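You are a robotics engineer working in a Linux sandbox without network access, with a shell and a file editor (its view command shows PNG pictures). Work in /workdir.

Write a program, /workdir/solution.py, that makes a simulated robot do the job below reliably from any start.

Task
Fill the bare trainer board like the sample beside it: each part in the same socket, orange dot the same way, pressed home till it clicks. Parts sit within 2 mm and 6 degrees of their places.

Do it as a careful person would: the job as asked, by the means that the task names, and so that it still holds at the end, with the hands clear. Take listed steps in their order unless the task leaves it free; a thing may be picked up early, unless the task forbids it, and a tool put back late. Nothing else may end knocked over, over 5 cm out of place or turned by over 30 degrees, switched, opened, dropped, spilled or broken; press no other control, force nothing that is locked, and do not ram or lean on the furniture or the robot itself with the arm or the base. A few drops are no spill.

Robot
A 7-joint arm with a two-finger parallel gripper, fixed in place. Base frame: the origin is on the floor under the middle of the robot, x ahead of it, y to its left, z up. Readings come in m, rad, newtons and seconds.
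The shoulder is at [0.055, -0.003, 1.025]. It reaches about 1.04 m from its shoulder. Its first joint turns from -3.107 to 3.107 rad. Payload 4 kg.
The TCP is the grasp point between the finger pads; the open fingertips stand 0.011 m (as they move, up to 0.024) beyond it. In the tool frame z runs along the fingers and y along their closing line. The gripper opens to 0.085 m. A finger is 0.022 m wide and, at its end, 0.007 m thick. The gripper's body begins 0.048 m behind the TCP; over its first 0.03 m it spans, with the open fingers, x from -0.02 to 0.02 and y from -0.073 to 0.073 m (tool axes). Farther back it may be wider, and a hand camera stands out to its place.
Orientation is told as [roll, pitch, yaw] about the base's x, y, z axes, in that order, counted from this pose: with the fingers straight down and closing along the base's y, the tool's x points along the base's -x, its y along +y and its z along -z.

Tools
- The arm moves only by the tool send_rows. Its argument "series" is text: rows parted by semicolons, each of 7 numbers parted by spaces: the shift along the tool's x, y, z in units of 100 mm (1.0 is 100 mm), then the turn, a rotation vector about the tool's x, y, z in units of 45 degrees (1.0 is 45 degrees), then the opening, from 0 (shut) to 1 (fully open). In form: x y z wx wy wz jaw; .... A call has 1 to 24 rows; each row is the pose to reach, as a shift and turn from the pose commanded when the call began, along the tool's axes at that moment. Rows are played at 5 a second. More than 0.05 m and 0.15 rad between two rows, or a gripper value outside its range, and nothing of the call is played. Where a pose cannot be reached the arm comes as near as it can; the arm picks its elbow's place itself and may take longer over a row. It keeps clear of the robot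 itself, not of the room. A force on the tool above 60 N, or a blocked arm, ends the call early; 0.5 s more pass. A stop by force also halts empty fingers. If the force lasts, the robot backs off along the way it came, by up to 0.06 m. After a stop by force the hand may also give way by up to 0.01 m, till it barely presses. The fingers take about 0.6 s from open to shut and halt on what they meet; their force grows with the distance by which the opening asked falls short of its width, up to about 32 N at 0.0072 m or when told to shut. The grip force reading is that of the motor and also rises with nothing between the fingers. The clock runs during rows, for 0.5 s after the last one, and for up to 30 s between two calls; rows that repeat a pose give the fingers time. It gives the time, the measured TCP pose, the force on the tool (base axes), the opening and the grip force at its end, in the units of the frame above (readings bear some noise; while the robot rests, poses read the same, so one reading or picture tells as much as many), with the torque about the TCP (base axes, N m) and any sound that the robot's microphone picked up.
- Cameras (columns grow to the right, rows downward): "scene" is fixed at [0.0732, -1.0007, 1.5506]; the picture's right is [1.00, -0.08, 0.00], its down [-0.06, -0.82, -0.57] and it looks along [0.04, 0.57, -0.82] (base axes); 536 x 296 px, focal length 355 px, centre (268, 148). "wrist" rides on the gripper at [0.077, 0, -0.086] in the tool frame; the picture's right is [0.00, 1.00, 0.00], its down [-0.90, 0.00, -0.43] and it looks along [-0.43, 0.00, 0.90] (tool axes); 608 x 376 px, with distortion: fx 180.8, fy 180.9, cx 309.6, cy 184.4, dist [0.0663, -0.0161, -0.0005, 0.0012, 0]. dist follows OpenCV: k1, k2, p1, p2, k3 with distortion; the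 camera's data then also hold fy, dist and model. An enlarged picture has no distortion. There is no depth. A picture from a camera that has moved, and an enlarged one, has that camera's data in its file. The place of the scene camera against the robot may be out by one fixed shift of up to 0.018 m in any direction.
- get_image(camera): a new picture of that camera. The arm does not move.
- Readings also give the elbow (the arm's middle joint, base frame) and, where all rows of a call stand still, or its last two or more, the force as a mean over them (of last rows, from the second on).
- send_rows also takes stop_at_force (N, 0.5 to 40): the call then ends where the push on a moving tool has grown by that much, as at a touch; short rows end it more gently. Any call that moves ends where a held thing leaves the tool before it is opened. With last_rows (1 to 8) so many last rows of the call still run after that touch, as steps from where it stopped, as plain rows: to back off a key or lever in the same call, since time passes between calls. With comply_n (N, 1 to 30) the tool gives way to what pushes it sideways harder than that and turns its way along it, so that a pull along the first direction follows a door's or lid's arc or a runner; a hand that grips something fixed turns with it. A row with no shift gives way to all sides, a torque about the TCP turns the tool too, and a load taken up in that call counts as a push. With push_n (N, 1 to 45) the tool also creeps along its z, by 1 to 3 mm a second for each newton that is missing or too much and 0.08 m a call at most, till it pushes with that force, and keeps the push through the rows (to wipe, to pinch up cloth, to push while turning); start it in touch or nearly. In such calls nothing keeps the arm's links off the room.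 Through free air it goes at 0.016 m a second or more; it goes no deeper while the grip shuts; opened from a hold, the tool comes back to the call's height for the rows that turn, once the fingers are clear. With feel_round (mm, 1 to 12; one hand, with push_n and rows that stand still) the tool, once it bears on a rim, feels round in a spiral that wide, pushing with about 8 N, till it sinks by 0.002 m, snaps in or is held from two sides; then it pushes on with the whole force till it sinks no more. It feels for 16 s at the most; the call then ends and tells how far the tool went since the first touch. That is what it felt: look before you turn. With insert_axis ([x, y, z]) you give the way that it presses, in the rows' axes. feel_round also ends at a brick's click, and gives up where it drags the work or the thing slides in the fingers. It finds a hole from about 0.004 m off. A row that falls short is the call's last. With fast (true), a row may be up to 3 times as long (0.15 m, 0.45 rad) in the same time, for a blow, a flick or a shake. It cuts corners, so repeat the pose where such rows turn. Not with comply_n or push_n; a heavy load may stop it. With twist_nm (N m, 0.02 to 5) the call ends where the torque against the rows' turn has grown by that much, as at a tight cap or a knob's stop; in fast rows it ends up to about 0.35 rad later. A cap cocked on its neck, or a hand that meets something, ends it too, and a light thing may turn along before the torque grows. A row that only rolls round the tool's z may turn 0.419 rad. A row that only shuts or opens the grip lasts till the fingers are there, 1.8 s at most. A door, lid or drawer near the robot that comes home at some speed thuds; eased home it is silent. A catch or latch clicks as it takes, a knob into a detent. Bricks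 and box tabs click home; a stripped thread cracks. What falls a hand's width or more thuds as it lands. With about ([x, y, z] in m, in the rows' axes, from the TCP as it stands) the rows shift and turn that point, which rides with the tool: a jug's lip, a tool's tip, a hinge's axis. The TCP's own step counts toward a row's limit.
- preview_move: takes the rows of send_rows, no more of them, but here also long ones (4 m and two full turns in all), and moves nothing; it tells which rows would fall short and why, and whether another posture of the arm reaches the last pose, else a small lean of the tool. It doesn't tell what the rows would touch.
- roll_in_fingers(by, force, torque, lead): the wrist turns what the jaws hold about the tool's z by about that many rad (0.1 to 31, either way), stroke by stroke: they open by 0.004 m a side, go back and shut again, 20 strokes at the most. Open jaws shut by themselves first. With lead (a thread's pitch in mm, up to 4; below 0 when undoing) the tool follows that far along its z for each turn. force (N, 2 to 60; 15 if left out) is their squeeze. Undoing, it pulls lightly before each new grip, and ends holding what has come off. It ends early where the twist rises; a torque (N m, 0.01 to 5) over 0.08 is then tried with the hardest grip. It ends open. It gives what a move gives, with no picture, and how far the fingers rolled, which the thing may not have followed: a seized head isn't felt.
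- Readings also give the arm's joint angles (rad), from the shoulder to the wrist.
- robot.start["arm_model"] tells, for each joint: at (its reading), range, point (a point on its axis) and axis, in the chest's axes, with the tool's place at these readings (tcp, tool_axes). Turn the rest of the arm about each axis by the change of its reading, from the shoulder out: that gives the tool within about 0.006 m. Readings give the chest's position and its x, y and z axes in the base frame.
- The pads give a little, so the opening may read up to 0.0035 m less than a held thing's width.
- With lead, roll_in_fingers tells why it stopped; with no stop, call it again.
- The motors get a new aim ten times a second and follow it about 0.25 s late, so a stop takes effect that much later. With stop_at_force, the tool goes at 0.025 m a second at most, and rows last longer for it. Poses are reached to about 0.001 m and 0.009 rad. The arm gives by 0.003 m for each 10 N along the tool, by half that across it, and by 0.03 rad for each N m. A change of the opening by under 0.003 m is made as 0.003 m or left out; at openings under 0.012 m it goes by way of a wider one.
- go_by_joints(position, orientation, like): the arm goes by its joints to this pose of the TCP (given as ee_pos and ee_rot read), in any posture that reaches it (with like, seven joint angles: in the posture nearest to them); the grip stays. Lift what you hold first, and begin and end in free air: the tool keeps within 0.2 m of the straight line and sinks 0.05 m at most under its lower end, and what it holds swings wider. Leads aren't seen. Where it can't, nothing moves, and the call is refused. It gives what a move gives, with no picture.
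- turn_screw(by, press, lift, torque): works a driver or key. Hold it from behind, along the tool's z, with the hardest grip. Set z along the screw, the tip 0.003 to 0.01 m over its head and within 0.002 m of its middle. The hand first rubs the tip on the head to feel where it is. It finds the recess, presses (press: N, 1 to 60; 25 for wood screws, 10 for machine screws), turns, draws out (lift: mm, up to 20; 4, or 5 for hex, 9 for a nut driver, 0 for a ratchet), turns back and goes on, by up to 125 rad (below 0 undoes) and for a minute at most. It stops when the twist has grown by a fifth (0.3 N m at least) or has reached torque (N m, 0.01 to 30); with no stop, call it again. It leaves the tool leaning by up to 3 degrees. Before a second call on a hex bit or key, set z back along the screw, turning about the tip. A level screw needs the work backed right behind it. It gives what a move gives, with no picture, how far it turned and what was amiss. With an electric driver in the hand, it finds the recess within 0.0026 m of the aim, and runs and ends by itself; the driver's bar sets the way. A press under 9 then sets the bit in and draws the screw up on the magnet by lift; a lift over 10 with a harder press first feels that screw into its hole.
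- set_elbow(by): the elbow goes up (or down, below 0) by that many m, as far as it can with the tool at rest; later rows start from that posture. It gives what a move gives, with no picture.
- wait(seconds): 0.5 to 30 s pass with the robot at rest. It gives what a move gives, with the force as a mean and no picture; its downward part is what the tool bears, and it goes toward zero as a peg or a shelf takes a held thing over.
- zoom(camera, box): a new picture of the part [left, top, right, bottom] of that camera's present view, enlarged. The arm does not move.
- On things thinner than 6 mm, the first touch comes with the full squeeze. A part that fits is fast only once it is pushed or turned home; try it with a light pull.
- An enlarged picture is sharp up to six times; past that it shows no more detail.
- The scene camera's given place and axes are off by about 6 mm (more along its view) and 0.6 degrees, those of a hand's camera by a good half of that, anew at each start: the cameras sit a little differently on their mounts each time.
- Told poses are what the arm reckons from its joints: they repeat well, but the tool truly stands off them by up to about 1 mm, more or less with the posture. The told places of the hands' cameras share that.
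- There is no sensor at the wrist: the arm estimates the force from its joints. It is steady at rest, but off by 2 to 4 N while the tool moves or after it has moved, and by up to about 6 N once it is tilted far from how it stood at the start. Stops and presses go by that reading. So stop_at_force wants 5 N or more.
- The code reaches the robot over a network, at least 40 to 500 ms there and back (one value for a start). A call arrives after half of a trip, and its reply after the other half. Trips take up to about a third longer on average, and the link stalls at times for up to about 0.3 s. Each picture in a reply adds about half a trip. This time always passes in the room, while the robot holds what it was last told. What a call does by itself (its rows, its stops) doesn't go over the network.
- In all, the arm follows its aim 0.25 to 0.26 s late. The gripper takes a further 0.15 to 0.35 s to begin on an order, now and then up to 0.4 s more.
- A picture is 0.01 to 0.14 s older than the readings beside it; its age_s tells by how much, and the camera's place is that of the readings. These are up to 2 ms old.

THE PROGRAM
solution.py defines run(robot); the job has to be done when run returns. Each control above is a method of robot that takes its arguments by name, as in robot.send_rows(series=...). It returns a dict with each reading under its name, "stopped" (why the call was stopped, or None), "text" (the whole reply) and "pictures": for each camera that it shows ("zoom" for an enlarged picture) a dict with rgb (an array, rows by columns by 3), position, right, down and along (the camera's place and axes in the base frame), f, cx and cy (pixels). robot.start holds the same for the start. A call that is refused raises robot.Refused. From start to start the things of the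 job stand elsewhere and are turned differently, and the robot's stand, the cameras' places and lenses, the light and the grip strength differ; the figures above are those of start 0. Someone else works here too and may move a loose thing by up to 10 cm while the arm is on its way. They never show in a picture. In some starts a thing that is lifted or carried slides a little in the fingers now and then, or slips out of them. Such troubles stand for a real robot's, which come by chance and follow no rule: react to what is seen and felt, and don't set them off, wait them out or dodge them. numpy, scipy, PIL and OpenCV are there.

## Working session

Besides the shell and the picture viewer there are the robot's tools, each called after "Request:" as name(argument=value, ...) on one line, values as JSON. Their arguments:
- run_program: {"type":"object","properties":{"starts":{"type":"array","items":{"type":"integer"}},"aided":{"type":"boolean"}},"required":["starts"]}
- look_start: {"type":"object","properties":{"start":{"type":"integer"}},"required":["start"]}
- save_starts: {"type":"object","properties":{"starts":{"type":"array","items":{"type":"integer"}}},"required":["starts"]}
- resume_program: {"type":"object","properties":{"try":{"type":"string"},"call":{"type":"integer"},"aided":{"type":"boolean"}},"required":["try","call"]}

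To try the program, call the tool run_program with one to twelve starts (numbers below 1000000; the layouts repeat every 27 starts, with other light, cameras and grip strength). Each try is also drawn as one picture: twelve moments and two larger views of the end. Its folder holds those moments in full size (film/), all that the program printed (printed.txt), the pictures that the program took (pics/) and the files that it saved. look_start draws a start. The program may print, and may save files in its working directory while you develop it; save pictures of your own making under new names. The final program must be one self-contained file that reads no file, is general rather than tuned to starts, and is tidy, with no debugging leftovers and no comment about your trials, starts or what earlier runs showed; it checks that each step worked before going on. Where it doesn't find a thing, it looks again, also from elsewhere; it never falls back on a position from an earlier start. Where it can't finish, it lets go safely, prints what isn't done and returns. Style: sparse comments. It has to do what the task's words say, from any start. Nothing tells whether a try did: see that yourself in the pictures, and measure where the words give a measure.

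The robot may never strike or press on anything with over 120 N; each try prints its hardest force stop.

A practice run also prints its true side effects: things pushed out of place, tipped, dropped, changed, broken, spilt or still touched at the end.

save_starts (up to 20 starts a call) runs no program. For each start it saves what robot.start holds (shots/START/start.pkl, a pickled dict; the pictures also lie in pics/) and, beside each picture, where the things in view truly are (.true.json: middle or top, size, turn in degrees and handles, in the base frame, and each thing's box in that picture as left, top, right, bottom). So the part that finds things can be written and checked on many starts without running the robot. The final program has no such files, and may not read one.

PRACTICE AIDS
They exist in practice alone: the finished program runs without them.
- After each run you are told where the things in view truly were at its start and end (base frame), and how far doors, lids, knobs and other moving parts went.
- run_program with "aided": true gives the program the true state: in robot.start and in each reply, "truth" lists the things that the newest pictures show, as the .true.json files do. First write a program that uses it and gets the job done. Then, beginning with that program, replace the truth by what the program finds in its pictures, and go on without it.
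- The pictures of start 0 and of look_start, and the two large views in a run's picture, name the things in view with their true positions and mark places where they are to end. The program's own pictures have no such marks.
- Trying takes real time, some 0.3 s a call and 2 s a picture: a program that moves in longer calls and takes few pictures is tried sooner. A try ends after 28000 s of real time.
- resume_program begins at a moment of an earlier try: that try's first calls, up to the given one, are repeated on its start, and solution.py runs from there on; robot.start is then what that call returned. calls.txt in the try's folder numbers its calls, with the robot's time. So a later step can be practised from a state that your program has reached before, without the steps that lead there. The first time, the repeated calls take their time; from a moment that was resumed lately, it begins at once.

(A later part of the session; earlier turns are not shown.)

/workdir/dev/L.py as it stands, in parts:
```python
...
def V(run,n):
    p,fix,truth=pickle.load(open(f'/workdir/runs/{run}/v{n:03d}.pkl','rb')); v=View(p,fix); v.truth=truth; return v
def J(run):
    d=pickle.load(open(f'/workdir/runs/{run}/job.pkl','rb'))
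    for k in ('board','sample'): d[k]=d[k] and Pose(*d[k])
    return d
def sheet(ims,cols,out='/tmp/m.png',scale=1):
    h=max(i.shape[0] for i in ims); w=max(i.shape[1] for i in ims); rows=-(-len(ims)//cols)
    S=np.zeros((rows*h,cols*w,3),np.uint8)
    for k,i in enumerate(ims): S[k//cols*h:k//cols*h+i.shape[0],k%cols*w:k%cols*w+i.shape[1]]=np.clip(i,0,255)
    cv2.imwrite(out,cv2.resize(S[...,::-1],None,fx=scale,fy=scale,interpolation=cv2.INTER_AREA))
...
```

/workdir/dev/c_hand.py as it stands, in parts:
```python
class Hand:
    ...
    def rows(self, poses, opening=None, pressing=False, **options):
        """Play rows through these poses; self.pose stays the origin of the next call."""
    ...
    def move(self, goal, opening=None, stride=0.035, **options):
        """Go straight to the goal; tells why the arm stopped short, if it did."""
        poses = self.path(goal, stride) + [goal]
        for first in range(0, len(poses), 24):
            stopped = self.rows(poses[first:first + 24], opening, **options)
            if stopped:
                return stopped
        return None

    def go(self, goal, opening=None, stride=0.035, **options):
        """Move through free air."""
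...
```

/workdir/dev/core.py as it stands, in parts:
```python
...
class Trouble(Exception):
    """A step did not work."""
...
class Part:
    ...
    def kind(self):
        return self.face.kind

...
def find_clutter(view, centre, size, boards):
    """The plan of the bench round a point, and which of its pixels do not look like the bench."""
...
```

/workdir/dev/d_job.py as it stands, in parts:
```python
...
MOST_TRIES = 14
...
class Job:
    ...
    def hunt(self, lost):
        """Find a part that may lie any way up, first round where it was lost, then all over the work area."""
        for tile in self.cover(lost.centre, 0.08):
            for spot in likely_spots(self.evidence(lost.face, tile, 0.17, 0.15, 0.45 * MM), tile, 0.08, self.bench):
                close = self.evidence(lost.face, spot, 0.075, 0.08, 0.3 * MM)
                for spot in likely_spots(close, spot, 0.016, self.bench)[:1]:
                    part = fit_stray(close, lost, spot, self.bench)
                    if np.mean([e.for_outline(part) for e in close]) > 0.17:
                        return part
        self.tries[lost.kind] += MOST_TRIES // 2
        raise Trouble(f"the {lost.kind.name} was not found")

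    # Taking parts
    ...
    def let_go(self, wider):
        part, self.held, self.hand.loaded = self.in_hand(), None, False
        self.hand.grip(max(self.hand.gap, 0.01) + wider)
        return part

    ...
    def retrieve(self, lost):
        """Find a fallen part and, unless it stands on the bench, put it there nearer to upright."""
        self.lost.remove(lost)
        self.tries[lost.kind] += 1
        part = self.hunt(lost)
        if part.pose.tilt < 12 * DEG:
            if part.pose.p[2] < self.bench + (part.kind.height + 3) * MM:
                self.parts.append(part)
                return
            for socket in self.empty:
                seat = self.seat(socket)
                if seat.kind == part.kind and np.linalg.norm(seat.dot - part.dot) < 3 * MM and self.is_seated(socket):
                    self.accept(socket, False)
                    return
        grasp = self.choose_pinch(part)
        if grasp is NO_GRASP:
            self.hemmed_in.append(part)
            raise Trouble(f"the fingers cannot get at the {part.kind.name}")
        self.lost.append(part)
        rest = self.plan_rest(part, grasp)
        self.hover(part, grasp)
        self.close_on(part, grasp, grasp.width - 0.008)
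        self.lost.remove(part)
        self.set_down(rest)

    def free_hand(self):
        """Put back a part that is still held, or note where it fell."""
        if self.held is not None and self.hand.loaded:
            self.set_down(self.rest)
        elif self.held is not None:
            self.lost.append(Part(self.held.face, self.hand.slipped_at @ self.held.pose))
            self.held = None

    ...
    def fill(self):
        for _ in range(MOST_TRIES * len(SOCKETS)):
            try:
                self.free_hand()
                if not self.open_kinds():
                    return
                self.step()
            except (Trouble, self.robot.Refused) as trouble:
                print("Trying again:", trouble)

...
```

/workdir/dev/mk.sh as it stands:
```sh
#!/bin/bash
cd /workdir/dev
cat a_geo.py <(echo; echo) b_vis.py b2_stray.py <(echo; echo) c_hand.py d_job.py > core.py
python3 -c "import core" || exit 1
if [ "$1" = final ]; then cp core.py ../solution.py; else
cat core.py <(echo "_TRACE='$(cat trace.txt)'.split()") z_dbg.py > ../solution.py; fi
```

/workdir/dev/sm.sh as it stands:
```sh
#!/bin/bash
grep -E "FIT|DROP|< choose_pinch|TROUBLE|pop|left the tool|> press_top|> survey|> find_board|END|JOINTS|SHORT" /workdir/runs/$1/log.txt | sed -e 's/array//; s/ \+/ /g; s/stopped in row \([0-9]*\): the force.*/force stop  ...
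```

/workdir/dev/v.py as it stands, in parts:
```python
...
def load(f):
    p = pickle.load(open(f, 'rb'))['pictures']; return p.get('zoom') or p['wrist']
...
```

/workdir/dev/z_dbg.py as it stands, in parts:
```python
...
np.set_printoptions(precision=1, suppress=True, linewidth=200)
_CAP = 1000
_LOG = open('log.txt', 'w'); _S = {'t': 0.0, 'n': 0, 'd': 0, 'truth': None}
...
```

View /tmp/m.png

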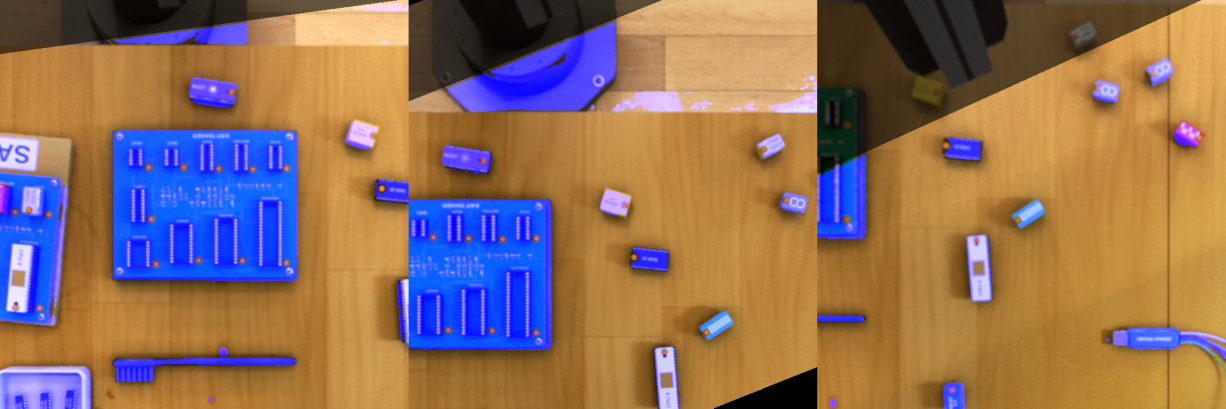

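Request:
run_program(starts=[54,55,56,58,60,62,63,64,65,66], aided=true)

```text
start 54: the program ran to its end; ended at 572 s after 328 calls; force stops 0; side effects: none; picture: runs/017_start54/film.png
truly, at the start (base frame, m): white ceramic chip middle [0.313, -0.502, 0.766], turned 159.0 degrees; purple boot chip middle [0.198, -0.569, 0.766], turned -69.0 degrees; black carrier chip middle [0.335, -0.65, 0.766], turned 54.0 degrees; battery module middle [0.259, -0.514, 0.767], turned 153.0 degrees; lamp bar middle [0.084, -0.764, 0.767], turned 175.0 degrees; clock oscillator middle [0.237, -0.697, 0.767], turned 64.0 degrees; switch block middle [0.31, -0.562, 0.767], turned 84.0 degrees; tape relay middle [0.245, -0.613, 0.767], turned -79.0 degrees; digit display middle [0.286, -0.644, 0.767], turned -7.0 degrees; digit display middle [0.215, -0.746, 0.767], turned 48.0 degrees; bare trainer board middle [0.04, -0.585, 0.771], turned 180.0 degrees; debug probe middle [0.346, -0.728, 0.764], turned 180.0 degrees; flux brush middle [0.04, -0.719, 0.766], turned -180.0 degrees
truly, at the end (base frame, m): white ceramic chip middle [0.092, -0.609, 0.784], turned 180.0 degrees; purple boot chip middle [0.057, -0.615, 0.784], turned 180.0 degrees; black carrier chip middle [0.022, -0.617, 0.784], turned -180.0 degrees; battery module middle [-0.012, -0.625, 0.785], turned -180.0 degrees; lamp bar middle [-0.012, -0.587, 0.785], turned -180.0 degrees; clock oscillator middle [0.096, -0.549, 0.785], turned 180.0 degrees; switch block middle [0.069, -0.549, 0.785], turned 180.0 degrees; tape relay middle [0.042, -0.549, 0.785], turned -180.0 degrees; digit display middle [-0.014, -0.549, 0.785], turned -180.0 degrees; digit display middle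 [0.014, -0.549, 0.785], turned 180.0 degrees; bare trainer board middle [0.04, -0.585, 0.771], turned -180.0 degrees; flux brush middle [0.04, -0.719, 0.766], turned -180.0 degrees; finished sample board middle [-0.152, -0.566, 0.776], turned 175.0 degrees; dead logic chip middle [-0.07, -0.745, 0.768], turned 175.0 degrees; dead logic chip middle [-0.09, -0.747, 0.768], turned -179.0 degrees; scrap tray middle [-0.09, -0.745, 0.77], turned 180.0 degrees
Done: all parts are in place and have clicked home.

start 55: the program ran to its end; ended at 554 s after 370 calls; force stops 0; side effects: none; picture: runs/017_start55/film.png
truly, at the start (base frame, m): white ceramic chip middle [0.16, -0.709, 0.766], turned 133.0 degrees; purple boot chip middle [0.155, -0.606, 0.766], turned 153.0 degrees; black carrier chip middle [0.227, -0.587, 0.766], turned -159.0 degrees; battery module middle [0.196, -0.511, 0.767], turned 95.0 degrees; lamp bar middle [0.347, -0.575, 0.767], turned -166.0 degrees; clock oscillator middle [0.349, -0.517, 0.767], turned -122.0 degrees; switch block middle [0.288, -0.501, 0.767], turned 3.0 degrees; tape relay middle [0.229, -0.736, 0.767], turned -161.0 degrees; digit display middle [0.135, -0.448, 0.767], turned 14.0 degrees; digit display middle [0.23, -0.494, 0.767], turned -179.0 degrees; bare trainer board middle [0.04, -0.535, 0.771], turned 180.0 degrees; debug probe middle [0.346, -0.678, 0.764], turned 180.0 degrees
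truly, at the end (base frame, m): white ceramic chip middle [0.092, -0.559, 0.784], turned -180.0 degrees; purple boot chip middle [0.057, -0.565, 0.784], turned 180.0 degrees; black carrier chip middle [0.022, -0.567, 0.784], turned -180.0 degrees; battery module middle [-0.012, -0.575, 0.785], turned -180.0 degrees; lamp bar middle [-0.012, -0.537, 0.785], turned -180.0 degrees; clock oscillator middle [0.096, -0.499, 0.785], turned -179.0 degrees; switch block middle [0.069, -0.499, 0.785], turned -180.0 degrees; tape relay middle [0.042, -0.499, 0.785], turned -180.0 degrees; digit display middle [-0.014, -0.499, 0.785], turned 180.0 degrees; digit display middle [0.014, -0.499, 0.785], turned -180.0 degrees; bare trainer board middle [0.04, -0.535, 0.771], turned 180.0 degrees; flux brush middle [0.04, -0.669, 0.766], turned 180.0 degrees; finished sample board middle [-0.134, -0.564, 0.776], turned 176.0 degrees; dead logic chip middle [-0.07, -0.695, 0.768], turned 175.0 degrees; dead logic chip middle [-0.09, -0.697, 0.768], turned -179.0 degrees; scrap tray middle [-0.09, -0.695, 0.77], turned 180.0 degrees
Done: all parts are in place and have clicked home.

start 56: the program ran to its end; ended at 424 s after 345 calls; force stops 0; side effects: none; picture: runs/017_start56/film.png
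truly, at the start (base frame, m): white ceramic chip middle [0.118, -0.44, 0.766], turned -76.0 degrees; purple boot chip middle [0.422, -0.496, 0.766], turned -85.0 degrees; black carrier chip middle [0.354, -0.532, 0.766], turned -108.0 degrees; battery module middle [0.329, -0.693, 0.767], turned -8.0 degrees; lamp bar middle [0.231, -0.599, 0.767], turned 165.0 degrees; clock oscillator middle [0.223, -0.746, 0.767], turned -124.0 degrees; switch block middle [0.21, -0.425, 0.767], turned -99.0 degrees; tape relay middle [0.335, -0.625, 0.767], turned 98.0 degrees; digit display middle [0.069, -0.625, 0.767], turned -77.0 degrees; digit display middle [0.375, -0.573, 0.767], turned -77.0 degrees; bare trainer board middle [0.09, -0.535, 0.771], turned 180.0 degrees; flux brush middle [0.09, -0.669, 0.766], turned 180.0 degrees; finished sample board middle [-0.083, -0.542, 0.776], turned -177.0 degrees; debug probe middle [0.396, -0.678, 0.764], turned 180.0 degrees
truly, at the end (base frame, m): white ceramic chip middle [0.142, -0.559, 0.784], turned 180.0 degrees; purple boot chip middle [0.107, -0.565, 0.784], turned 180.0 degrees; black carrier chip middle [0.072, -0.567, 0.784], turned -180.0 degrees; battery module middle [0.038, -0.575, 0.785], turned 180.0 degrees; lamp bar middle [0.038, -0.537, 0.785], turned -180.0 degrees; clock oscillator middle [0.146, -0.499, 0.785], turned -180.0 degrees; switch block middle [0.119, -0.499, 0.785], turned 180.0 degrees; tape relay middle [0.092, -0.499, 0.785], turned -180.0 degrees; digit display middle [0.036, -0.499, 0.785], turned 180.0 degrees; digit display middle [0.064, -0.499, 0.785], turned -180.0 degrees; bare trainer board middle [0.09, -0.535, 0.771], turned -180.0 degrees; flux brush middle [0.09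, -0.669, 0.766], turned 180.0 degrees; finished sample board middle [-0.083, -0.542, 0.776], turned -177.0 degrees; dead logic chip middle [-0.02, -0.695, 0.768], turned 175.0 degrees; dead logic chip middle [-0.04, -0.697, 0.768], turned -179.0 degrees; scrap tray middle [-0.04, -0.695, 0.77], turned 180.0 degrees
truly, parts that move: voltage dial turns from 0 (shut) to 270 (open) degrees: 0 at the start, 0 to 0 on the way, 0 at the end
Done: all parts are in place and have clicked home.

start 58: the program ran to its end; ended at 411 s after 328 calls; force stops 0; side effects: none; picture: runs/017_start58/film.png
truly, at the start (base frame, m): white ceramic chip middle [0.125, -0.517, 0.766], turned 157.0 degrees; purple boot chip middle [0.118, -0.601, 0.766], turned 103.0 degrees; black carrier chip middle [0.175, -0.597, 0.766], turned -95.0 degrees; battery module middle [0.198, -0.525, 0.767], turned 148.0 degrees; lamp bar middle [0.125, -0.667, 0.767], turned -13.0 degrees; clock oscillator middle [0.117, -0.452, 0.767], turned -30.0 degrees; switch block middle [0.262, -0.58, 0.767], turned -162.0 degrees; tape relay middle [0.218, -0.601, 0.767], turned -1.0 degrees; digit display middle [0.225, -0.647, 0.767], turned 41.0 degrees; digit display middle [0.308, -0.503, 0.767], turned -49.0 degrees; finished sample board middle [-0.199, -0.518, 0.776], turned 177.0 degrees; bare trainer board middle [-0.01, -0.535, 0.771], turned 180.0 degrees
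truly, at the end (base frame, m): white ceramic chip middle [0.042, -0.559, 0.784], turned 180.0 degrees; purple boot chip middle [0.007, -0.565, 0.784], turned 180.0 degrees; black carrier chip middle [-0.028, -0.567, 0.784], turned -180.0 degrees; battery module middle [-0.062, -0.575, 0.785], turned 180.0 degrees; lamp bar middle [-0.062, -0.537, 0.785], turned -180.0 degrees; clock oscillator middle [0.046, -0.499, 0.785], turned 180.0 degrees; switch block middle [0.019, -0.499, 0.785], turned 180.0 degrees; tape relay middle [-0.008, -0.499, 0.785], turned -180.0 degrees; digit display middle [-0.064, -0.499, 0.785], turned 180.0 degrees; digit display middle [-0.036, -0.499, 0.785], turned 180.0 degrees; bare trainer board middle [-0.01, -0.535, 0.771], turned -180.0 degrees; flux brush middle [-0.01, -0.669, 0.766], turned 180.0 degrees; finished sample board middle [-0.199, -0.518, 0.776], turned 177.0 degrees; scrap tray middle [-0.14, -0.695, 0.77], turned 180.0 degrees; glass dish middle [-0.24, -0.71, 0.772], turned 180.0 degrees; adapter board middle [-0.18, -0.78, 0.765], turned -172.0 degrees
Done: all parts are in place and have clicked home.

start 60: the program ran to its end; ended at 539 s after 339 calls; force stops 0; side effects: none; picture: runs/017_start60/film.png
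truly, at the start (base frame, m): white ceramic chip middle [0.234, -0.608, 0.766], turned 112.0 degrees; purple boot chip middle [0.238, -0.712, 0.766], turned -156.0 degrees; black carrier chip middle [0.14, -0.439, 0.766], turned 97.0 degrees; battery module middle [0.096, -0.622, 0.767], turned -11.0 degrees; lamp bar middle [0.191, -0.539, 0.767], turned -55.0 degrees; clock oscillator middle [0.336, -0.53, 0.767], turned 42.0 degrees; switch block middle [0.277, -0.439, 0.767], turned 78.0 degrees; tape relay middle [0.291, -0.615, 0.767], turned -101.0 degrees; digit display middle [0.152, -0.605, 0.767], turned -38.0 degrees; digit display middle [0.205, -0.481, 0.767], turned 75.0 degrees; finished sample board middle [-0.132, -0.519, 0.776], turned 180.0 degrees; bare trainer board middle [0.04, -0.535, 0.771], turned 180.0 degrees
truly, at the end (base frame, m): white ceramic chip middle [0.092, -0.559, 0.784], turned 180.0 degrees; purple boot chip middle [0.057, -0.565, 0.784], turned -180.0 degrees; black carrier chip middle [0.022, -0.567, 0.784], turned 180.0 degrees; battery module middle [-0.012, -0.575, 0.785], turned -180.0 degrees; lamp bar middle [-0.012, -0.537, 0.785], turned -180.0 degrees; clock oscillator middle [0.096, -0.499, 0.785], turned -180.0 degrees; switch block middle [0.069, -0.499, 0.785], turned 180.0 degrees; tape relay middle [0.042, -0.499, 0.785], turned 180.0 degrees; digit display middle [0.014, -0.499, 0.785], turned 180.0 degrees; digit display middle [-0.014, -0.499, 0.785], turned 180.0 degrees; bare trainer board middle [0.04, -0.535, 0.771], turned 180.0 degrees; finished sample board middle [-0.132, -0.519, 0.776], turned 180.0 degrees; flux brush middle [0.04, -0.669, 0.766], turned 180.0 degrees; scrap tray middle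 [-0.09, -0.695, 0.77], turned 180.0 degrees; glass dish middle [-0.19, -0.71, 0.772], turned 180.0 degrees; adapter board middle [-0.13, -0.78, 0.765], turned -172.0 degrees
Done: all parts are in place and have clicked home.

start 62: the program ran to its end; ended at 393 s after 320 calls; force stops 0; side effects: none; picture: runs/017_start62/film.png
truly, at the start (base frame, m): white ceramic chip middle [0.187, -0.453, 0.766], turned -144.0 degrees; purple boot chip middle [0.298, -0.627, 0.766], turned -61.0 degrees; black carrier chip middle [0.3, -0.51, 0.766], turned 138.0 degrees; battery module middle [0.094, -0.643, 0.767], turned -141.0 degrees; lamp bar middle [0.095, -0.704, 0.767], turned 140.0 degrees; clock oscillator middle [0.15, -0.59, 0.767], turned 83.0 degrees; switch block middle [0.154, -0.686, 0.767], turned 168.0 degrees; tape relay middle [0.006, -0.443, 0.767], turned -34.0 degrees; digit display middle [0.101, -0.504, 0.767], turned -152.0 degrees; digit display middle [0.136, -0.626, 0.767], turned 37.0 degrees
truly, at the end (base frame, m): white ceramic chip middle [0.042, -0.559, 0.784], turned -179.0 degrees; purple boot chip middle [0.007, -0.565, 0.784], turned -180.0 degrees; black carrier chip middle [-0.028, -0.567, 0.784], turned 180.0 degrees; battery module middle [-0.062, -0.575, 0.785], turned 180.0 degrees; lamp bar middle [-0.062, -0.537, 0.785], turned -180.0 degrees; clock oscillator middle [0.046, -0.499, 0.785], turned -180.0 degrees; switch block middle [0.019, -0.499, 0.785], turned -180.0 degrees; tape relay middle [-0.008, -0.499, 0.785], turned 180.0 degrees; digit display middle [-0.064, -0.499, 0.785], turned 180.0 degrees; digit display middle [-0.036, -0.499, 0.785], turned -180.0 degrees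; bare trainer board middle [-0.01, -0.535, 0.771], turned -180.0 degrees; flux brush middle [-0.01, -0.669, 0.766], turned 180.0 degrees; finished sample board middle [-0.191, -0.533, 0.776], turned 172.0 degrees; dead logic chip middle [-0.12, -0.695, 0.768], turned 175.0 degrees; dead logic chip middle [-0.14, -0.697, 0.768], turned -179.0 degrees; scrap tray middle [-0.14, -0.695, 0.77], turned 180.0 degrees
Done: all parts are in place and have clicked home.

start 63: the program ran to its end; ended at 620 s after 498 calls; force stops 0; side effects: none; picture: runs/017_start63/film.png
truly, at the start (base frame, m): white ceramic chip middle [0.288, -0.692, 0.766], turned 102.0 degrees; purple boot chip middle [0.274, -0.509, 0.766], turned 138.0 degrees; black carrier chip middle [0.21, -0.669, 0.766], turned 81.0 degrees; battery module middle [0.267, -0.572, 0.767], turned -47.0 degrees; lamp bar middle [0.399, -0.555, 0.767], turned 60.0 degrees; clock oscillator middle [0.354, -0.468, 0.767], turned 31.0 degrees; switch block middle [0.284, -0.623, 0.767], turned 55.0 degrees; tape relay middle [0.216, -0.596, 0.767], turned -10.0 degrees; digit display middle [0.358, -0.571, 0.767], turned -140.0 degrees; digit display middle [0.378, -0.515, 0.767], turned -54.0 degrees; bare trainer board middle [0.09, -0.535, 0.771], turned 180.0 degrees; flux brush middle [0.09, -0.669, 0.766], turned -180.0 degrees; finished sample board middle [-0.1, -0.52, 0.776], turned -180.0 degrees; debug probe middle [0.396, -0.678, 0.764], turned 180.0 degrees; dead logic chip middle [-0.02, -0.695, 0.768], turned 175.0 degrees; dead logic chip middle [-0.04, -0.697, 0.768], turned -179.0 degrees
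truly, at the end (base frame, m): white ceramic chip middle [0.142, -0.559, 0.784], turned -180.0 degrees; purple boot chip middle [0.107, -0.565, 0.784], turned -179.0 degrees; black carrier chip middle [0.072, -0.567, 0.784], turned -180.0 degrees; battery module middle [0.038, -0.575, 0.785], turned -180.0 degrees; lamp bar middle [0.038, -0.537, 0.785], turned -179.0 degrees; clock oscillator middle [0.146, -0.499, 0.785], turned -180.0 degrees; switch block middle [0.119, -0.499, 0.785], turned -180.0 degrees; tape relay middle [0.092, -0.499, 0.785], turned -180.0 degrees; digit display middle [0.064, -0.499, 0.785], turned -180.0 degrees; digit display middle [0.036, -0.499, 0.785], turned -180.0 degrees; bare trainer board middle [0.09, -0.535, 0.771], turned -180.0 degrees; flux brush middle [0.09, -0.669, 0.766], turned -180.0 degrees; finished sample board middle [-0.1, -0.52, 0.776], turned -180.0 degrees; dead logic chip middle [-0.02, -0.695, 0.768], turned 175.0 degrees; dead logic chip middle [-0.04, -0.697, 0.768], turned -179.0 degrees; scrap tray middle [-0.04, -0.695, 0.77], turned 180.0 degrees
truly, parts that move: voltage dial turns from 0 (shut) to 270 (open) degrees: 0 at the start, 0 to 0 on the way, 0 at the end; supply output key slides from 0 (shut) to 2 (open) mm: -0 at the start, -0 to -0 on the way, -0 at the end
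Done: all parts are in place and have clicked home.

start 64: the program ran to its end; ended at 507 s after 331 calls; force stops 0; side effects: none; picture: runs/017_start64/film.png
truly, at the start (base frame, m): white ceramic chip middle [0.359, -0.554, 0.766], turned 59.0 degrees; purple boot chip middle [0.184, -0.487, 0.766], turned -151.0 degrees; black carrier chip middle [0.067, -0.634, 0.766], turned 94.0 degrees; battery module middle [0.33, -0.629, 0.767], turned -179.0 degrees; lamp bar middle [0.263, -0.57, 0.767], turned 37.0 degrees; clock oscillator middle [0.217, -0.7, 0.767], turned 128.0 degrees; switch block middle [0.365, -0.449, 0.767], turned -79.0 degrees; tape relay middle [0.155, -0.579, 0.767], turned -80.0 degrees; digit display middle [0.216, -0.656, 0.767], turned 35.0 degrees; digit display middle [0.299, -0.449, 0.767], turned -154.0 degrees; bare trainer board middle [0.04, -0.535, 0.771], turned 180.0 degrees; finished sample board middle [-0.132, -0.567, 0.776], turned 179.0 degrees; flux brush middle [0.04, -0.669, 0.766], turned 180.0 degrees; dead logic chip middle [-0.07, -0.695, 0.768], turned 175.0 degrees; dead logic chip middle [-0.09, -0.697, 0.768], turned -179.0 degrees; scrap tray middle [-0.09, -0.695, 0.77], turned 180.0 degrees
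truly, at the end (base frame, m): white ceramic chip middle [0.092, -0.559, 0.784], turned -180.0 degrees; purple boot chip middle [0.057, -0.565, 0.784], turned -180.0 degrees; black carrier chip middle [0.022, -0.567, 0.784], turned 180.0 degrees; battery module middle [-0.012, -0.575, 0.785], turned -180.0 degrees; lamp bar middle [-0.012, -0.537, 0.785], turned -180.0 degrees; clock oscillator middle [0.096, -0.499, 0.785], turned -180.0 degrees; switch block middle [0.069, -0.499, 0.785], turned -180.0 degrees; tape relay middle [0.042, -0.499, 0.785], turned 180.0 degrees; digit display middle [0.014, -0.499, 0.785], turned -180.0 degrees; digit display middle [-0.014, -0.499, 0.785], turned 180.0 degrees; bare trainer board middle [0.04, -0.535, 0.771], turned -180.0 degrees; flux brush middle [0.04, -0.673, 0.766], turned -180.0 degrees; finished sample board middle [-0.132, -0.567, 0.776], turned 179.0 degrees; scrap tray middle [-0.09, -0.695, 0.77], turned 180.0 degrees; glass dish middle [-0.19, -0.71, 0.772], turned 180.0 degrees; adapter board middle [-0.13, -0.78, 0.765], turned -172.0 degrees
Done: all parts are in place and have clicked home.

start 65: the program ran to its end; ended at 452 s after 328 calls; force stops 0; side effects: none; picture: runs/017_start65/film.png
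truly, at the start (base frame, m): white ceramic chip middle [0.156, -0.594, 0.766], turned -82.0 degrees; purple boot chip middle [0.288, -0.563, 0.766], turned 58.0 degrees; black carrier chip middle [0.156, -0.647, 0.766], turned 124.0 degrees; battery module middle [0.1, -0.549, 0.767], turned 3.0 degrees; lamp bar middle [0.209, -0.652, 0.767], turned -121.0 degrees; clock oscillator middle [0.232, -0.78, 0.767], turned -179.0 degrees; switch block middle [0.187, -0.492, 0.767], turned 114.0 degrees; tape relay middle [0.107, -0.673, 0.767], turned -121.0 degrees; digit display middle [0.255, -0.662, 0.767], turned 164.0 degrees; digit display middle [0.127, -0.502, 0.767], turned 84.0 degrees; bare trainer board middle [-0.01, -0.585, 0.771], turned 180.0 degrees
truly, at the end (base frame, m): white ceramic chip middle [0.042, -0.609, 0.784], turned -180.0 degrees; purple boot chip middle [0.007, -0.615, 0.784], turned -180.0 degrees; black carrier chip middle [-0.028, -0.617, 0.784], turned -180.0 degrees; battery module middle [-0.062, -0.625, 0.785], turned -180.0 degrees; lamp bar middle [-0.062, -0.587, 0.785], turned -180.0 degrees; clock oscillator middle [0.046, -0.549, 0.785], turned -180.0 degrees; switch block middle [0.019, -0.549, 0.785], turned -180.0 degrees; tape relay middle [-0.008, -0.549, 0.785], turned 180.0 degrees; digit display middle [-0.064, -0.549, 0.785], turned -180.0 degrees; digit display middle [-0.036, -0.549, 0.785], turned -180.0 degrees; bare trainer board middle [-0.01, -0.585, 0.771], turned -180.0 degrees; flux brush middle [-0.01, -0.719, 0.766], turned -180.0 degrees; finished sample board middle [-0.203, -0.576, 0.776], turned -180.0 degrees; scrap tray middle [-0.14, -0.745, 0.77], turned 180.0 degrees; glass dish middle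 [-0.24, -0.76, 0.772], turned 180.0 degrees; adapter board middle [-0.18, -0.83, 0.765], turned -172.0 degrees
Done: all parts are in place and have clicked home.

start 66: the program ran to its end; ended at 519 s after 346 calls; force stops 0; side effects: none; picture: runs/017_start66/film.png
truly, at the start (base frame, m): white ceramic chip middle [0.388, -0.569, 0.766], turned 151.0 degrees; purple boot chip middle [0.304, -0.694, 0.766], turned 36.0 degrees; black carrier chip middle [0.3, -0.616, 0.766], turned 148.0 degrees; battery module middle [0.333, -0.462, 0.767], turned 38.0 degrees; lamp bar middle [0.361, -0.661, 0.767], turned 62.0 degrees; clock oscillator middle [0.227, -0.74, 0.767], turned -59.0 degrees; switch block middle [0.424, -0.515, 0.767], turned -94.0 degrees; tape relay middle [0.296, -0.484, 0.767], turned 178.0 degrees; digit display middle [0.216, -0.626, 0.767], turned 110.0 degrees; digit display middle [0.427, -0.48, 0.767], turned 71.0 degrees; finished sample board middle [-0.045, -0.527, 0.776], turned 178.0 degrees; bare trainer board middle [0.14, -0.535, 0.771], turned 180.0 degrees; flux brush middle [0.14, -0.669, 0.766], turned 180.0 degrees; dead logic chip middle [0.03, -0.695, 0.768], turned 175.0 degrees; dead logic chip middle [0.01, -0.697, 0.768], turned -179.0 degrees; scrap tray middle [0.01, -0.695, 0.77], turned 180.0 degrees
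truly, at the end (base frame, m): white ceramic chip middle [0.192, -0.559, 0.784], turned -180.0 degrees; purple boot chip middle [0.157, -0.565, 0.784], turned -179.0 degrees; black carrier chip middle [0.122, -0.567, 0.784], turned -180.0 degrees; battery module middle [0.088, -0.575, 0.785], turned -180.0 degrees; lamp bar middle [0.088, -0.537, 0.785], turned -180.0 degrees; clock oscillator middle [0.196, -0.499, 0.785], turned -180.0 degrees; switch block middle [0.169, -0.499, 0.785], turned -180.0 degrees; tape relay middle [0.142, -0.499, 0.785], turned -180.0 degrees; digit display middle [0.086, -0.499, 0.785], turned -179.0 degrees; digit display middle [0.114, -0.499, 0.785], turned -179.0 degrees; bare trainer board middle [0.14, -0.535, 0.771], turned -180.0 degrees; flux brush middle [0.14, -0.669, 0.766], turned 180.0 degrees; finished sample board middle [-0.045, -0.527, 0.776], turned 178.0 degrees; scrap tray middle [0.01, -0.695, 0.77], turned 180.0 degrees; glass dish middle [-0.09, -0.71, 0.772], turned 180.0 degrees; adapter board middle [-0.03, -0.78, 0.765], turned -172.0 degrees
Done: all parts are in place and have clicked home.
```

```bash
cd /workdir/dev; for s in 54 55 56 58 60 62 63 64 65 66; do echo == $s; ./sm.sh 017_start$s 170 | grep -v "survey call 3" | head -14; done
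```

```text
== 54
 571.7 END real 921 s, cpu 61, calls 328 clicks 10
== 55
 121.2 TROUBLE the digit display has moved
 553.7 END real 930 s, cpu 74, calls 370 clicks 10
== 56
 363.0 > survey call 289
 424.1 END real 797 s, cpu 68, calls 345 clicks 10
== 58
 410.5 END real 756 s, cpu 57, calls 328 clicks 10
== 60
 130.2 TROUBLE the black chip has moved
 538.5 END real 878 s, cpu 58, calls 339 clicks 10
== 62
 393.0 END real 738 s, cpu 58, calls 320 clicks 10
== 63
 39.4 > survey call 44
 192.8 TROUBLE the arm was stopped: the part slipped out
 193.6 ** send_rows 151 None stopped in row 2: the held thing left the tool; the commanded pose is now the measured one [-0.2, 0.6, -2.0] 0.0
 193.6 ! hunt Trouble('the arm was stopped: stopped in row 2: the held thing left the tool; the commanded pose is now the measured one')
 193.6 ! retrieve Trouble('the arm was stopped: stopped in row 2: the held thing left the tool; the commanded pose is now the measured one')
 193.6 TROUBLE the arm was stopped: stopped in row 2: the held thing left the tool; the commanded pose is now the measured one
 602.7 FIT relay@P([ 93. -498.6 793.1] y1.3 t4.4) score 0.75 onboard [ 0.6 37.2 5.5] ('err', ([0.6, 0.2, 2.1]), 'true tilt', 0, 'yaw', -180.0)
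 602.7 > press_top 2 call 482
 620.2 END real 1127 s, cpu 154, calls 498 clicks 10
== 64
 507.1 END real 855 s, cpu 58, calls 331 clicks 10
== 65
 451.7 END real 795 s, cpu 58, calls 328 clicks 10
== 66
 123.7 TROUBLE the digit display has moved
 518.7 END real 855 s, cpu 59, calls 346 clicks 10
```

```bash
cd /workdir/dev; awk '$1>=175 && $1<=205' ../runs/017_start63/log.txt | cut -c1-190; awk '$1>=480' ../runs/017_start63/log.txt | grep -v " V[0-9]" | cut -c1-150 | tail -32; sed -n '/> survey call 44/q;p' ../runs/017_start63/log.txt | cut -c1-140; grep -n "1[45][0-9]" ../runs/017_start63/calls.txt | sed -n '1,0p'; sed -n 147,153p ../runs/017_start63/calls.txt | cut -c1-200
```

```text
 177.2    V31 1 tool P([ 198.9 -541.2  811.3] y-101.6 t179.8) 
 177.2    > close_on relay@P([ 199.6 -543.1  773.9] y168.5 t0.0) G(c0.0 q1 open22.0 s2 heldP([ 0.  0. 15.] y90.0 t180.0)) 0 call 140
 182.0    V32 1 tool P([ 199.5 -544.1  789.4] y-101.1 t179.7) tape relay in tool [ 2.1  0.  22.4] yaw -90 tilt 1
 183.3  > insert 2 call 145
 189.7    V33 1 tool P([  92.7 -478.   829.9] y90.1 t179.7) tape relay in tool [ 1.   0.6 21.9] yaw -90 tilt 1
 189.7    > track_board V33 P([  92.6 -535.7  782.6] y0.2 t0.0) 2 0.003 [0] call 148
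 189.7    < track_board True
 191.9    > enter 2 call 149
 192.8    ! enter Trouble('the arm was stopped: the part slipped out')
 192.8  ! insert Trouble('the arm was stopped: the part slipped out')
 192.8  TROUBLE the arm was stopped: the part slipped out
 192.8  > retrieve relay@P([  92.3 -499.7  813.9] y0.2 t0.0) call 150
 192.8    > hunt relay@P([  92.3 -499.7  813.9] y0.2 t0.0) call 150
 193.6      ** send_rows 151 None stopped in row 2: the held thing left the tool; the commanded pose is now the measured one [-0.2, 0.6, -2.0] 0.0
 193.6    ! hunt Trouble('the arm was stopped: stopped in row 2: the held thing left the tool; the commanded pose is now the measured one')
 193.6  ! retrieve Trouble('the arm was stopped: stopped in row 2: the held thing left the tool; the commanded pose is now the measured one')
 193.6  TROUBLE the arm was stopped: stopped in row 2: the held thing left the tool; the commanded pose is now the measured one
 193.6  > locate lamp @P([ 399.5 -554.8  773.9] y-119.3 t0.0) call 151
 197.0    V34 1 tool P([ 373.9 -513.9  848.1] y121.5 t179.6) 
 197.0  < locate [lamp @P([ 400.  -554.9  773.9] y-119.3 t0.0), arr(295, 3)]
 197.0  > pick lamp @P([ 400.  -554.9  773.9] y-119.3 t0.0) G(c0.0 q1 open22.0 s5 heldP([ 0.  0. 15.] y90.0 t180.0)) call 153
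 204.6    V35 1 tool P([ 400.3 -555.2  810.7] y-29.2 t179.9) 
 204.6    > close_on lamp @P([ 399.6 -555.   773.9] y-119.3 t0.0) G(c0.0 q1 open22.0 s5 heldP([ 0.  0. 15.] y90.0 t180.0)) 0 call 156
 503.2    ELBOW [0.068, 0.257, 0.716, 1.936, -0.199, 1.023, -1.527] -> [0.068, 0.257, 0.716, 1.937, -0.199, 1.023, -1.527] [ 373. -172.  955.] [0. 0. 
 509.7    ELBOW [-0.49, 0.333, 0.806, 1.866, -0.274, 1.061, -0.857] -> [-0.668, 0.295, 0.56, 1.862, -0.18, 1.037, -0.962] [ 232.2 -340.3  955.3] [0. 0
 563.7    ELBOW [-1.527, 0.309, 0.712, 1.871, -0.23, 1.047, 0.075] -> [-1.806, 0.274, 0.344, 1.861, -0.105, 1.025, -0.065] [-124.  -332.5  956.2] [0. 
 565.9  > retrieve relay@P([  92.2 -536.   782.6] y0.3 t0.0) call 458
 565.9    > hunt relay@P([  92.2 -536.   782.6] y0.3 t0.0) call 458
 602.7      FIT relay@P([  93.  -498.6  793.1] y1.3 t4.4) score 0.75 onboard [ 0.6 37.2  5.5] ('err', array([0.6, 0.2, 2.1]), 'true tilt', 0, 'yaw', -
 602.7    < hunt relay@P([  93.  -498.6  793.1] y1.3 t4.4)
 602.7    > is_seated 2 call 481
 602.7    < is_seated True
 602.7    > press_top 2 call 482
 612.1      F [0.0, 1.0, 6.2] [  92.3 -501.4  817.1] 0.0 31.0
 612.1      > press 38 call 486
 613.9        F [0.2, 3.4, 16.9] [  92.3 -501.5  816.8] 0.0 30.8
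 615.2        ** send_rows 488 snap None [-0.7, 5.2, 21.4] 0.0
 615.2        F [-0.7, 5.2, 21.4] [  92.  -501.4  816. ] 0.0 31.0
 616.4        F [-1.2, 1.4, 6.8] [  92.  -501.4  816.2] 0.0 31.0
 620.2  END real 1127 s, cpu 154, calls 498 clicks 10
   4.2  V1 1 tool P([  71.  -532.1 1020.6] y91.3 t179.8) 
   4.2  > calibrate P([  93.5 -541.1  781.7] y0.0 t0.0) call 2
   8.0    V2 4 tool P([ 139.2 -541.2  865.7] y0.1 t179.8) 
  14.5    V3 4 tool P([  91.4 -493.   860.7] y89.9 t179.8) 
  20.3    V4 4 tool P([  44.6 -538.6  861.6] y-180.0 t179.7) 
  28.6    ** send_rows 20 None stopped in row 12: the force on the tool changed by as much as was asked; the commanded pose now lies on the 
  28.6    V5 1 tool P([ 143.  -558.8  806.6] y-179.7 t179.8) 
  28.6  < calibrate True
  28.6  > study_sample call 21
  33.6    V6 1 tool P([  90.5 -518.8 1021.3] y93.4 t179.6) 
  36.0    V7 6 tool P([ -96.9 -491.6  880.7] y89.9 t179.7) 
  39.4    V8 12 tool P([-125.7 -503.6  881.9] y130.1 t179.9) 
112:112 141.2 s send_rows
147 189.7 s send_rows
148 189.7 s zoom
149 191.9 s send_rows
150 192.8 s send_rows
151 193.6 s send_rows
152 197.0 s send_rows
153 197.1 s zoom
```

```bash
cd /workdir/dev; python3 - <<'E'
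from L import *
import glob
r='017_start64'; last=None
for fn in sorted(glob.glob(f'../runs/{r}/v*.pkl')):
    p,fix,truth=pickle.load(open(fn,'rb'))
    for t in truth or []:
        if 'brush' in t['name'] and t['centre']!=last: print(fn[-7:],t); last=t['centre']
E
grep -n -B3 -A12 "> pick black" ../runs/017_start64/log.txt | cut -c1-190 | head -40
```

```text
001.pkl {'name': 'flux brush', 'centre': [0.04, -0.669, 0.766], 'size': [0.15, 0.014, 0.019], 'yaw': 180.0, 'tilt': 90, 'foot_top_z': [0.758, 0.775]}
019.pkl {'name': 'flux brush', 'centre': [0.04, -0.673, 0.766], 'size': [0.15, 0.014, 0.019], 'yaw': -180.0, 'tilt': 90, 'foot_top_z': [0.758, 0.775]}
23- 113.7  > locate black@P([  67.2 -633.7  771.2] y-86.5 t0.0) call 73
24- 118.0    V17 1 tool P([  66.3 -586.7  845.6] y90.5 t179.8) 
25- 118.0  < locate [black@P([  66.9 -633.8  771.2] y-86.2 t0.0), arr(1323, 3)]
26: 118.0  > pick black@P([  66.9 -633.8  771.2] y-86.2 t0.0) G(c0.0 q1 open28.0 s7 heldP([ 0.   0.  16.3] y90.0 t180.0)) call 75
27- 124.0    V18 1 tool P([  67.  -633.3  809.6] y4.0 t179.8) 
28- 124.0    > close_on black@P([  67.1 -633.5  771.2] y-86.2 t0.0) G(c0.0 q1 open28.0 s7 heldP([ 0.   0.  16.3] y90.0 t180.0)) 0 call 78
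29- 129.9    V19 2 tool P([  67.4 -634.1  788.6] y3.5 t179.9) black carr in tool [ 0.5  0.1 22.6] yaw -91 tilt 0
30- 132.2  > insert 7 call 84
31- 135.8    V20 1 tool P([  21.  -535.8  827. ] y89.9 t179.8) black carr in tool [ 1.2  0.  23. ] yaw -91 tilt 0
32- 135.8    > track_board V20 P([  41.3 -534.9  781.4] y0.1 t0.0) 7 0.003 [0] call 86
33- 135.8    < track_board True
34- 138.8    > enter 7 call 87
35- 140.0      V21 1 tool P([  21.9 -566.4  815.5] y90.0 t179.8) black carr in tool [ 0.7 -0.1 22.5] yaw -90 tilt 0
36- 143.5      F [-0.5, 1.2, 4.9] [  21.8 -566.5  808.1] 0.018 21.3
37- 143.5    > press 28 call 91
38- 145.5      F [-0.3, 5.3, 14.7] [  21.8 -566.6  807.9] 0.018 22.2
```

```bash
cd /workdir/dev; python3 - <<'E'
from L import *
r='017_start64'; j=J(r); ims=[]
for n in (17,19):
    v=V(r,n); print([ (t['name'],t['centre']) for t in v.truth if 'brush' in t['name'] or 'black' in t['name']])
print([ (t['name'],t['centre']) for t in V(r,18).truth])
v=V(r,17); plan,mask=find_clutter(v,np.array([0.067,-0.634,j['bench']]),0.12,[j['board'],j['sample']]); im=plan.rgb.copy(); ims.append(cv2.resize(im[::-1],None,fx=1.5,fy=1.5)); im[mask>0,2]=255; ims.append(cv2.resize(im[::-1],None,fx=1.5,fy=1.5))
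ims+= [V(r,19).pictures[0]['rgb']]
sheet(ims,3)
E
```

```text
[('black carrier chip', [0.067, -0.634, 0.766]), ('flux brush', [0.04, -0.669, 0.766])]
[('black carrier chip', [0.067, -0.634, 0.766]), ('flux brush', [0.04, -0.673, 0.766])]
[('white ceramic chip', [0.359, -0.554, 0.766]), ('purple boot chip', [0.184, -0.487, 0.766]), ('black carrier chip', [0.067, -0.634, 0.766]), ('battery module', [0.33, -0.629, 0.767]), ('lamp bar', [0.263, -0.57, 0.767]), ('clock oscillator', [0.217, -0.7, 0.767]), ('switch block', [0.365, -0.449, 0.767]), ('tape relay', [0.155, -0.579, 0.767]), ('digit display', [0.216, -0.656, 0.767]), ('digit display', [0.299, -0.449, 0.767]), ('flux brush', [0.04, -0.669, 0.766]), ('bare trainer board', [0.04, -0.535, 0.771]), ('dead logic chip', [-0.07, -0.695, 0.768]), ('scrap tray', [-0.09, -0.695, 0.77]), ('dead logic chip', [-0.09, -0.697, 0.768]), ('dead logic chip', [-0.11, -0.699, 0.768])]
```

View /tmp/m.png

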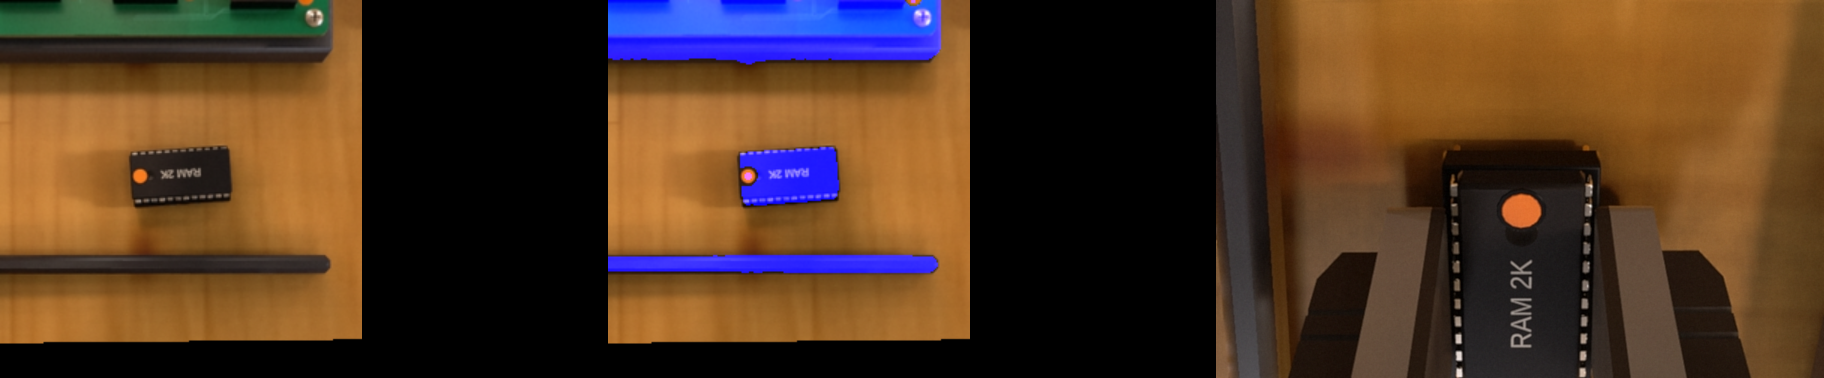

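```bash
cd /workdir/dev; python3 - <<'E'
def sub(fn,a,b):
    s=open(fn).read(); assert s.count(a)==1,(fn,a,s.count(a)); open(fn,'w').write(s.replace(a,b))
sub('c_hand.py','''            stopped = self.rows(poses[first:first + 24], opening, **options)
            if stopped:
''','''            stopped = self.rows(poses[first:first + 24], opening, **options)
            if stopped and "left the tool" in stopped and not self.loaded:
                # The robot may tell of a slip one call after the fingers have.
                return self.move(goal, opening, stride, **options)
            if stopped:
''')
sub('d_job.py','''        self.tries[lost.kind] += MOST_TRIES // 2
        raise Trouble(f"the {lost.kind.name} was not found")
''','''        return None
''')
sub('d_job.py','''        self.lost.remove(lost)
        self.tries[lost.kind] += 1
        part = self.hunt(lost)
''','''        self.tries[lost.kind] += 1
        part = self.hunt(lost)
        self.lost.remove(lost)
        if part is None:
            self.tries[lost.kind] += MOST_TRIES // 2
            raise Trouble(f"the {lost.kind.name} was not found")
''')
sub('d_job.py','''        try:
            self.free_hand()
        except Trouble:
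            self.let_go(0.012)
''','''        try:
            self.free_hand()
        except (Trouble, self.robot.Refused):
            self.let_go(0.012)
''')
E
grep -h "left the tool" ../runs/*/log.txt | grep '\*\*' | cut -c1-200; grep -l "slipped out" ../runs/*/log.txt; ls ../runs | tr '\n' ' '
```

```text
 121.0    ** send_rows 86 None stopped in row 11: the held thing left the tool; the commanded pose is now the measured one [0.1, 0.4, 0.0] 0.0
  91.1    ** send_rows 62 None stopped in row 23: the held thing left the tool; the commanded pose is now the measured one [0.0, 2.0, -0.4] 0.0
 130.0    ** send_rows 86 None stopped in row 11: the held thing left the tool; the commanded pose is now the measured one [-1.1, -1.1, -0.4] 0.0
 831.8    ** send_rows 588 None stopped in row 5: the held thing left the tool; the commanded pose is now the measured one [0.1, 0.2, 1.5] 0.0
 256.1      ** send_rows 146 None stopped in row 22: the held thing left the tool; the commanded pose is now the measured one [-1.1, -0.7, 1.0] 0.0
 193.6      ** send_rows 151 None stopped in row 2: the held thing left the tool; the commanded pose is now the measured one [-0.2, 0.6, -2.0] 0.0
../runs/014_start6/log.txt
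../runs/015_start3/log.txt
../runs/017_start63/log.txt
002_start1 003_start0 004_start1 004_start10 004_start11 004_start12 004_start2 004_start3 004_start4 004_start5 004_start6 004_start7 004_start8 004_start9 005_start0 006_start0 007_start0 007_start12 007_start13 007_start3 007_start5 007_start7 008_start0 009_start0 010_start0 011_start0 011_start5 012_start1 012_start2 012_start3 012_start4 012_start6 012_start7 012_start8 012_start9 013_start10 013_start11 013_start12 013_start13 013_start2 013_start9 014_start0 014_start1 014_start3 014_start6 015_start0 015_start1 015_start3 015_start6 016_start0 016_start3 016_start5 016_start7 017_start54 017_start55 017_start56 017_start58 017_start60 017_start62 017_start63 017_start64 017_start65 017_start66 
```

```bash
cd /workdir/dev; sed -i 's/^_CAP = 1000/_CAP = 1200/' z_dbg.py; ./mk.sh; (echo "_SEED=2; _PDROP=0.35"; cat x5.py) >> ../solution.py; python3 -c "import ast;ast.parse(open('../solution.py').read())"
```

```text
(no output)
```

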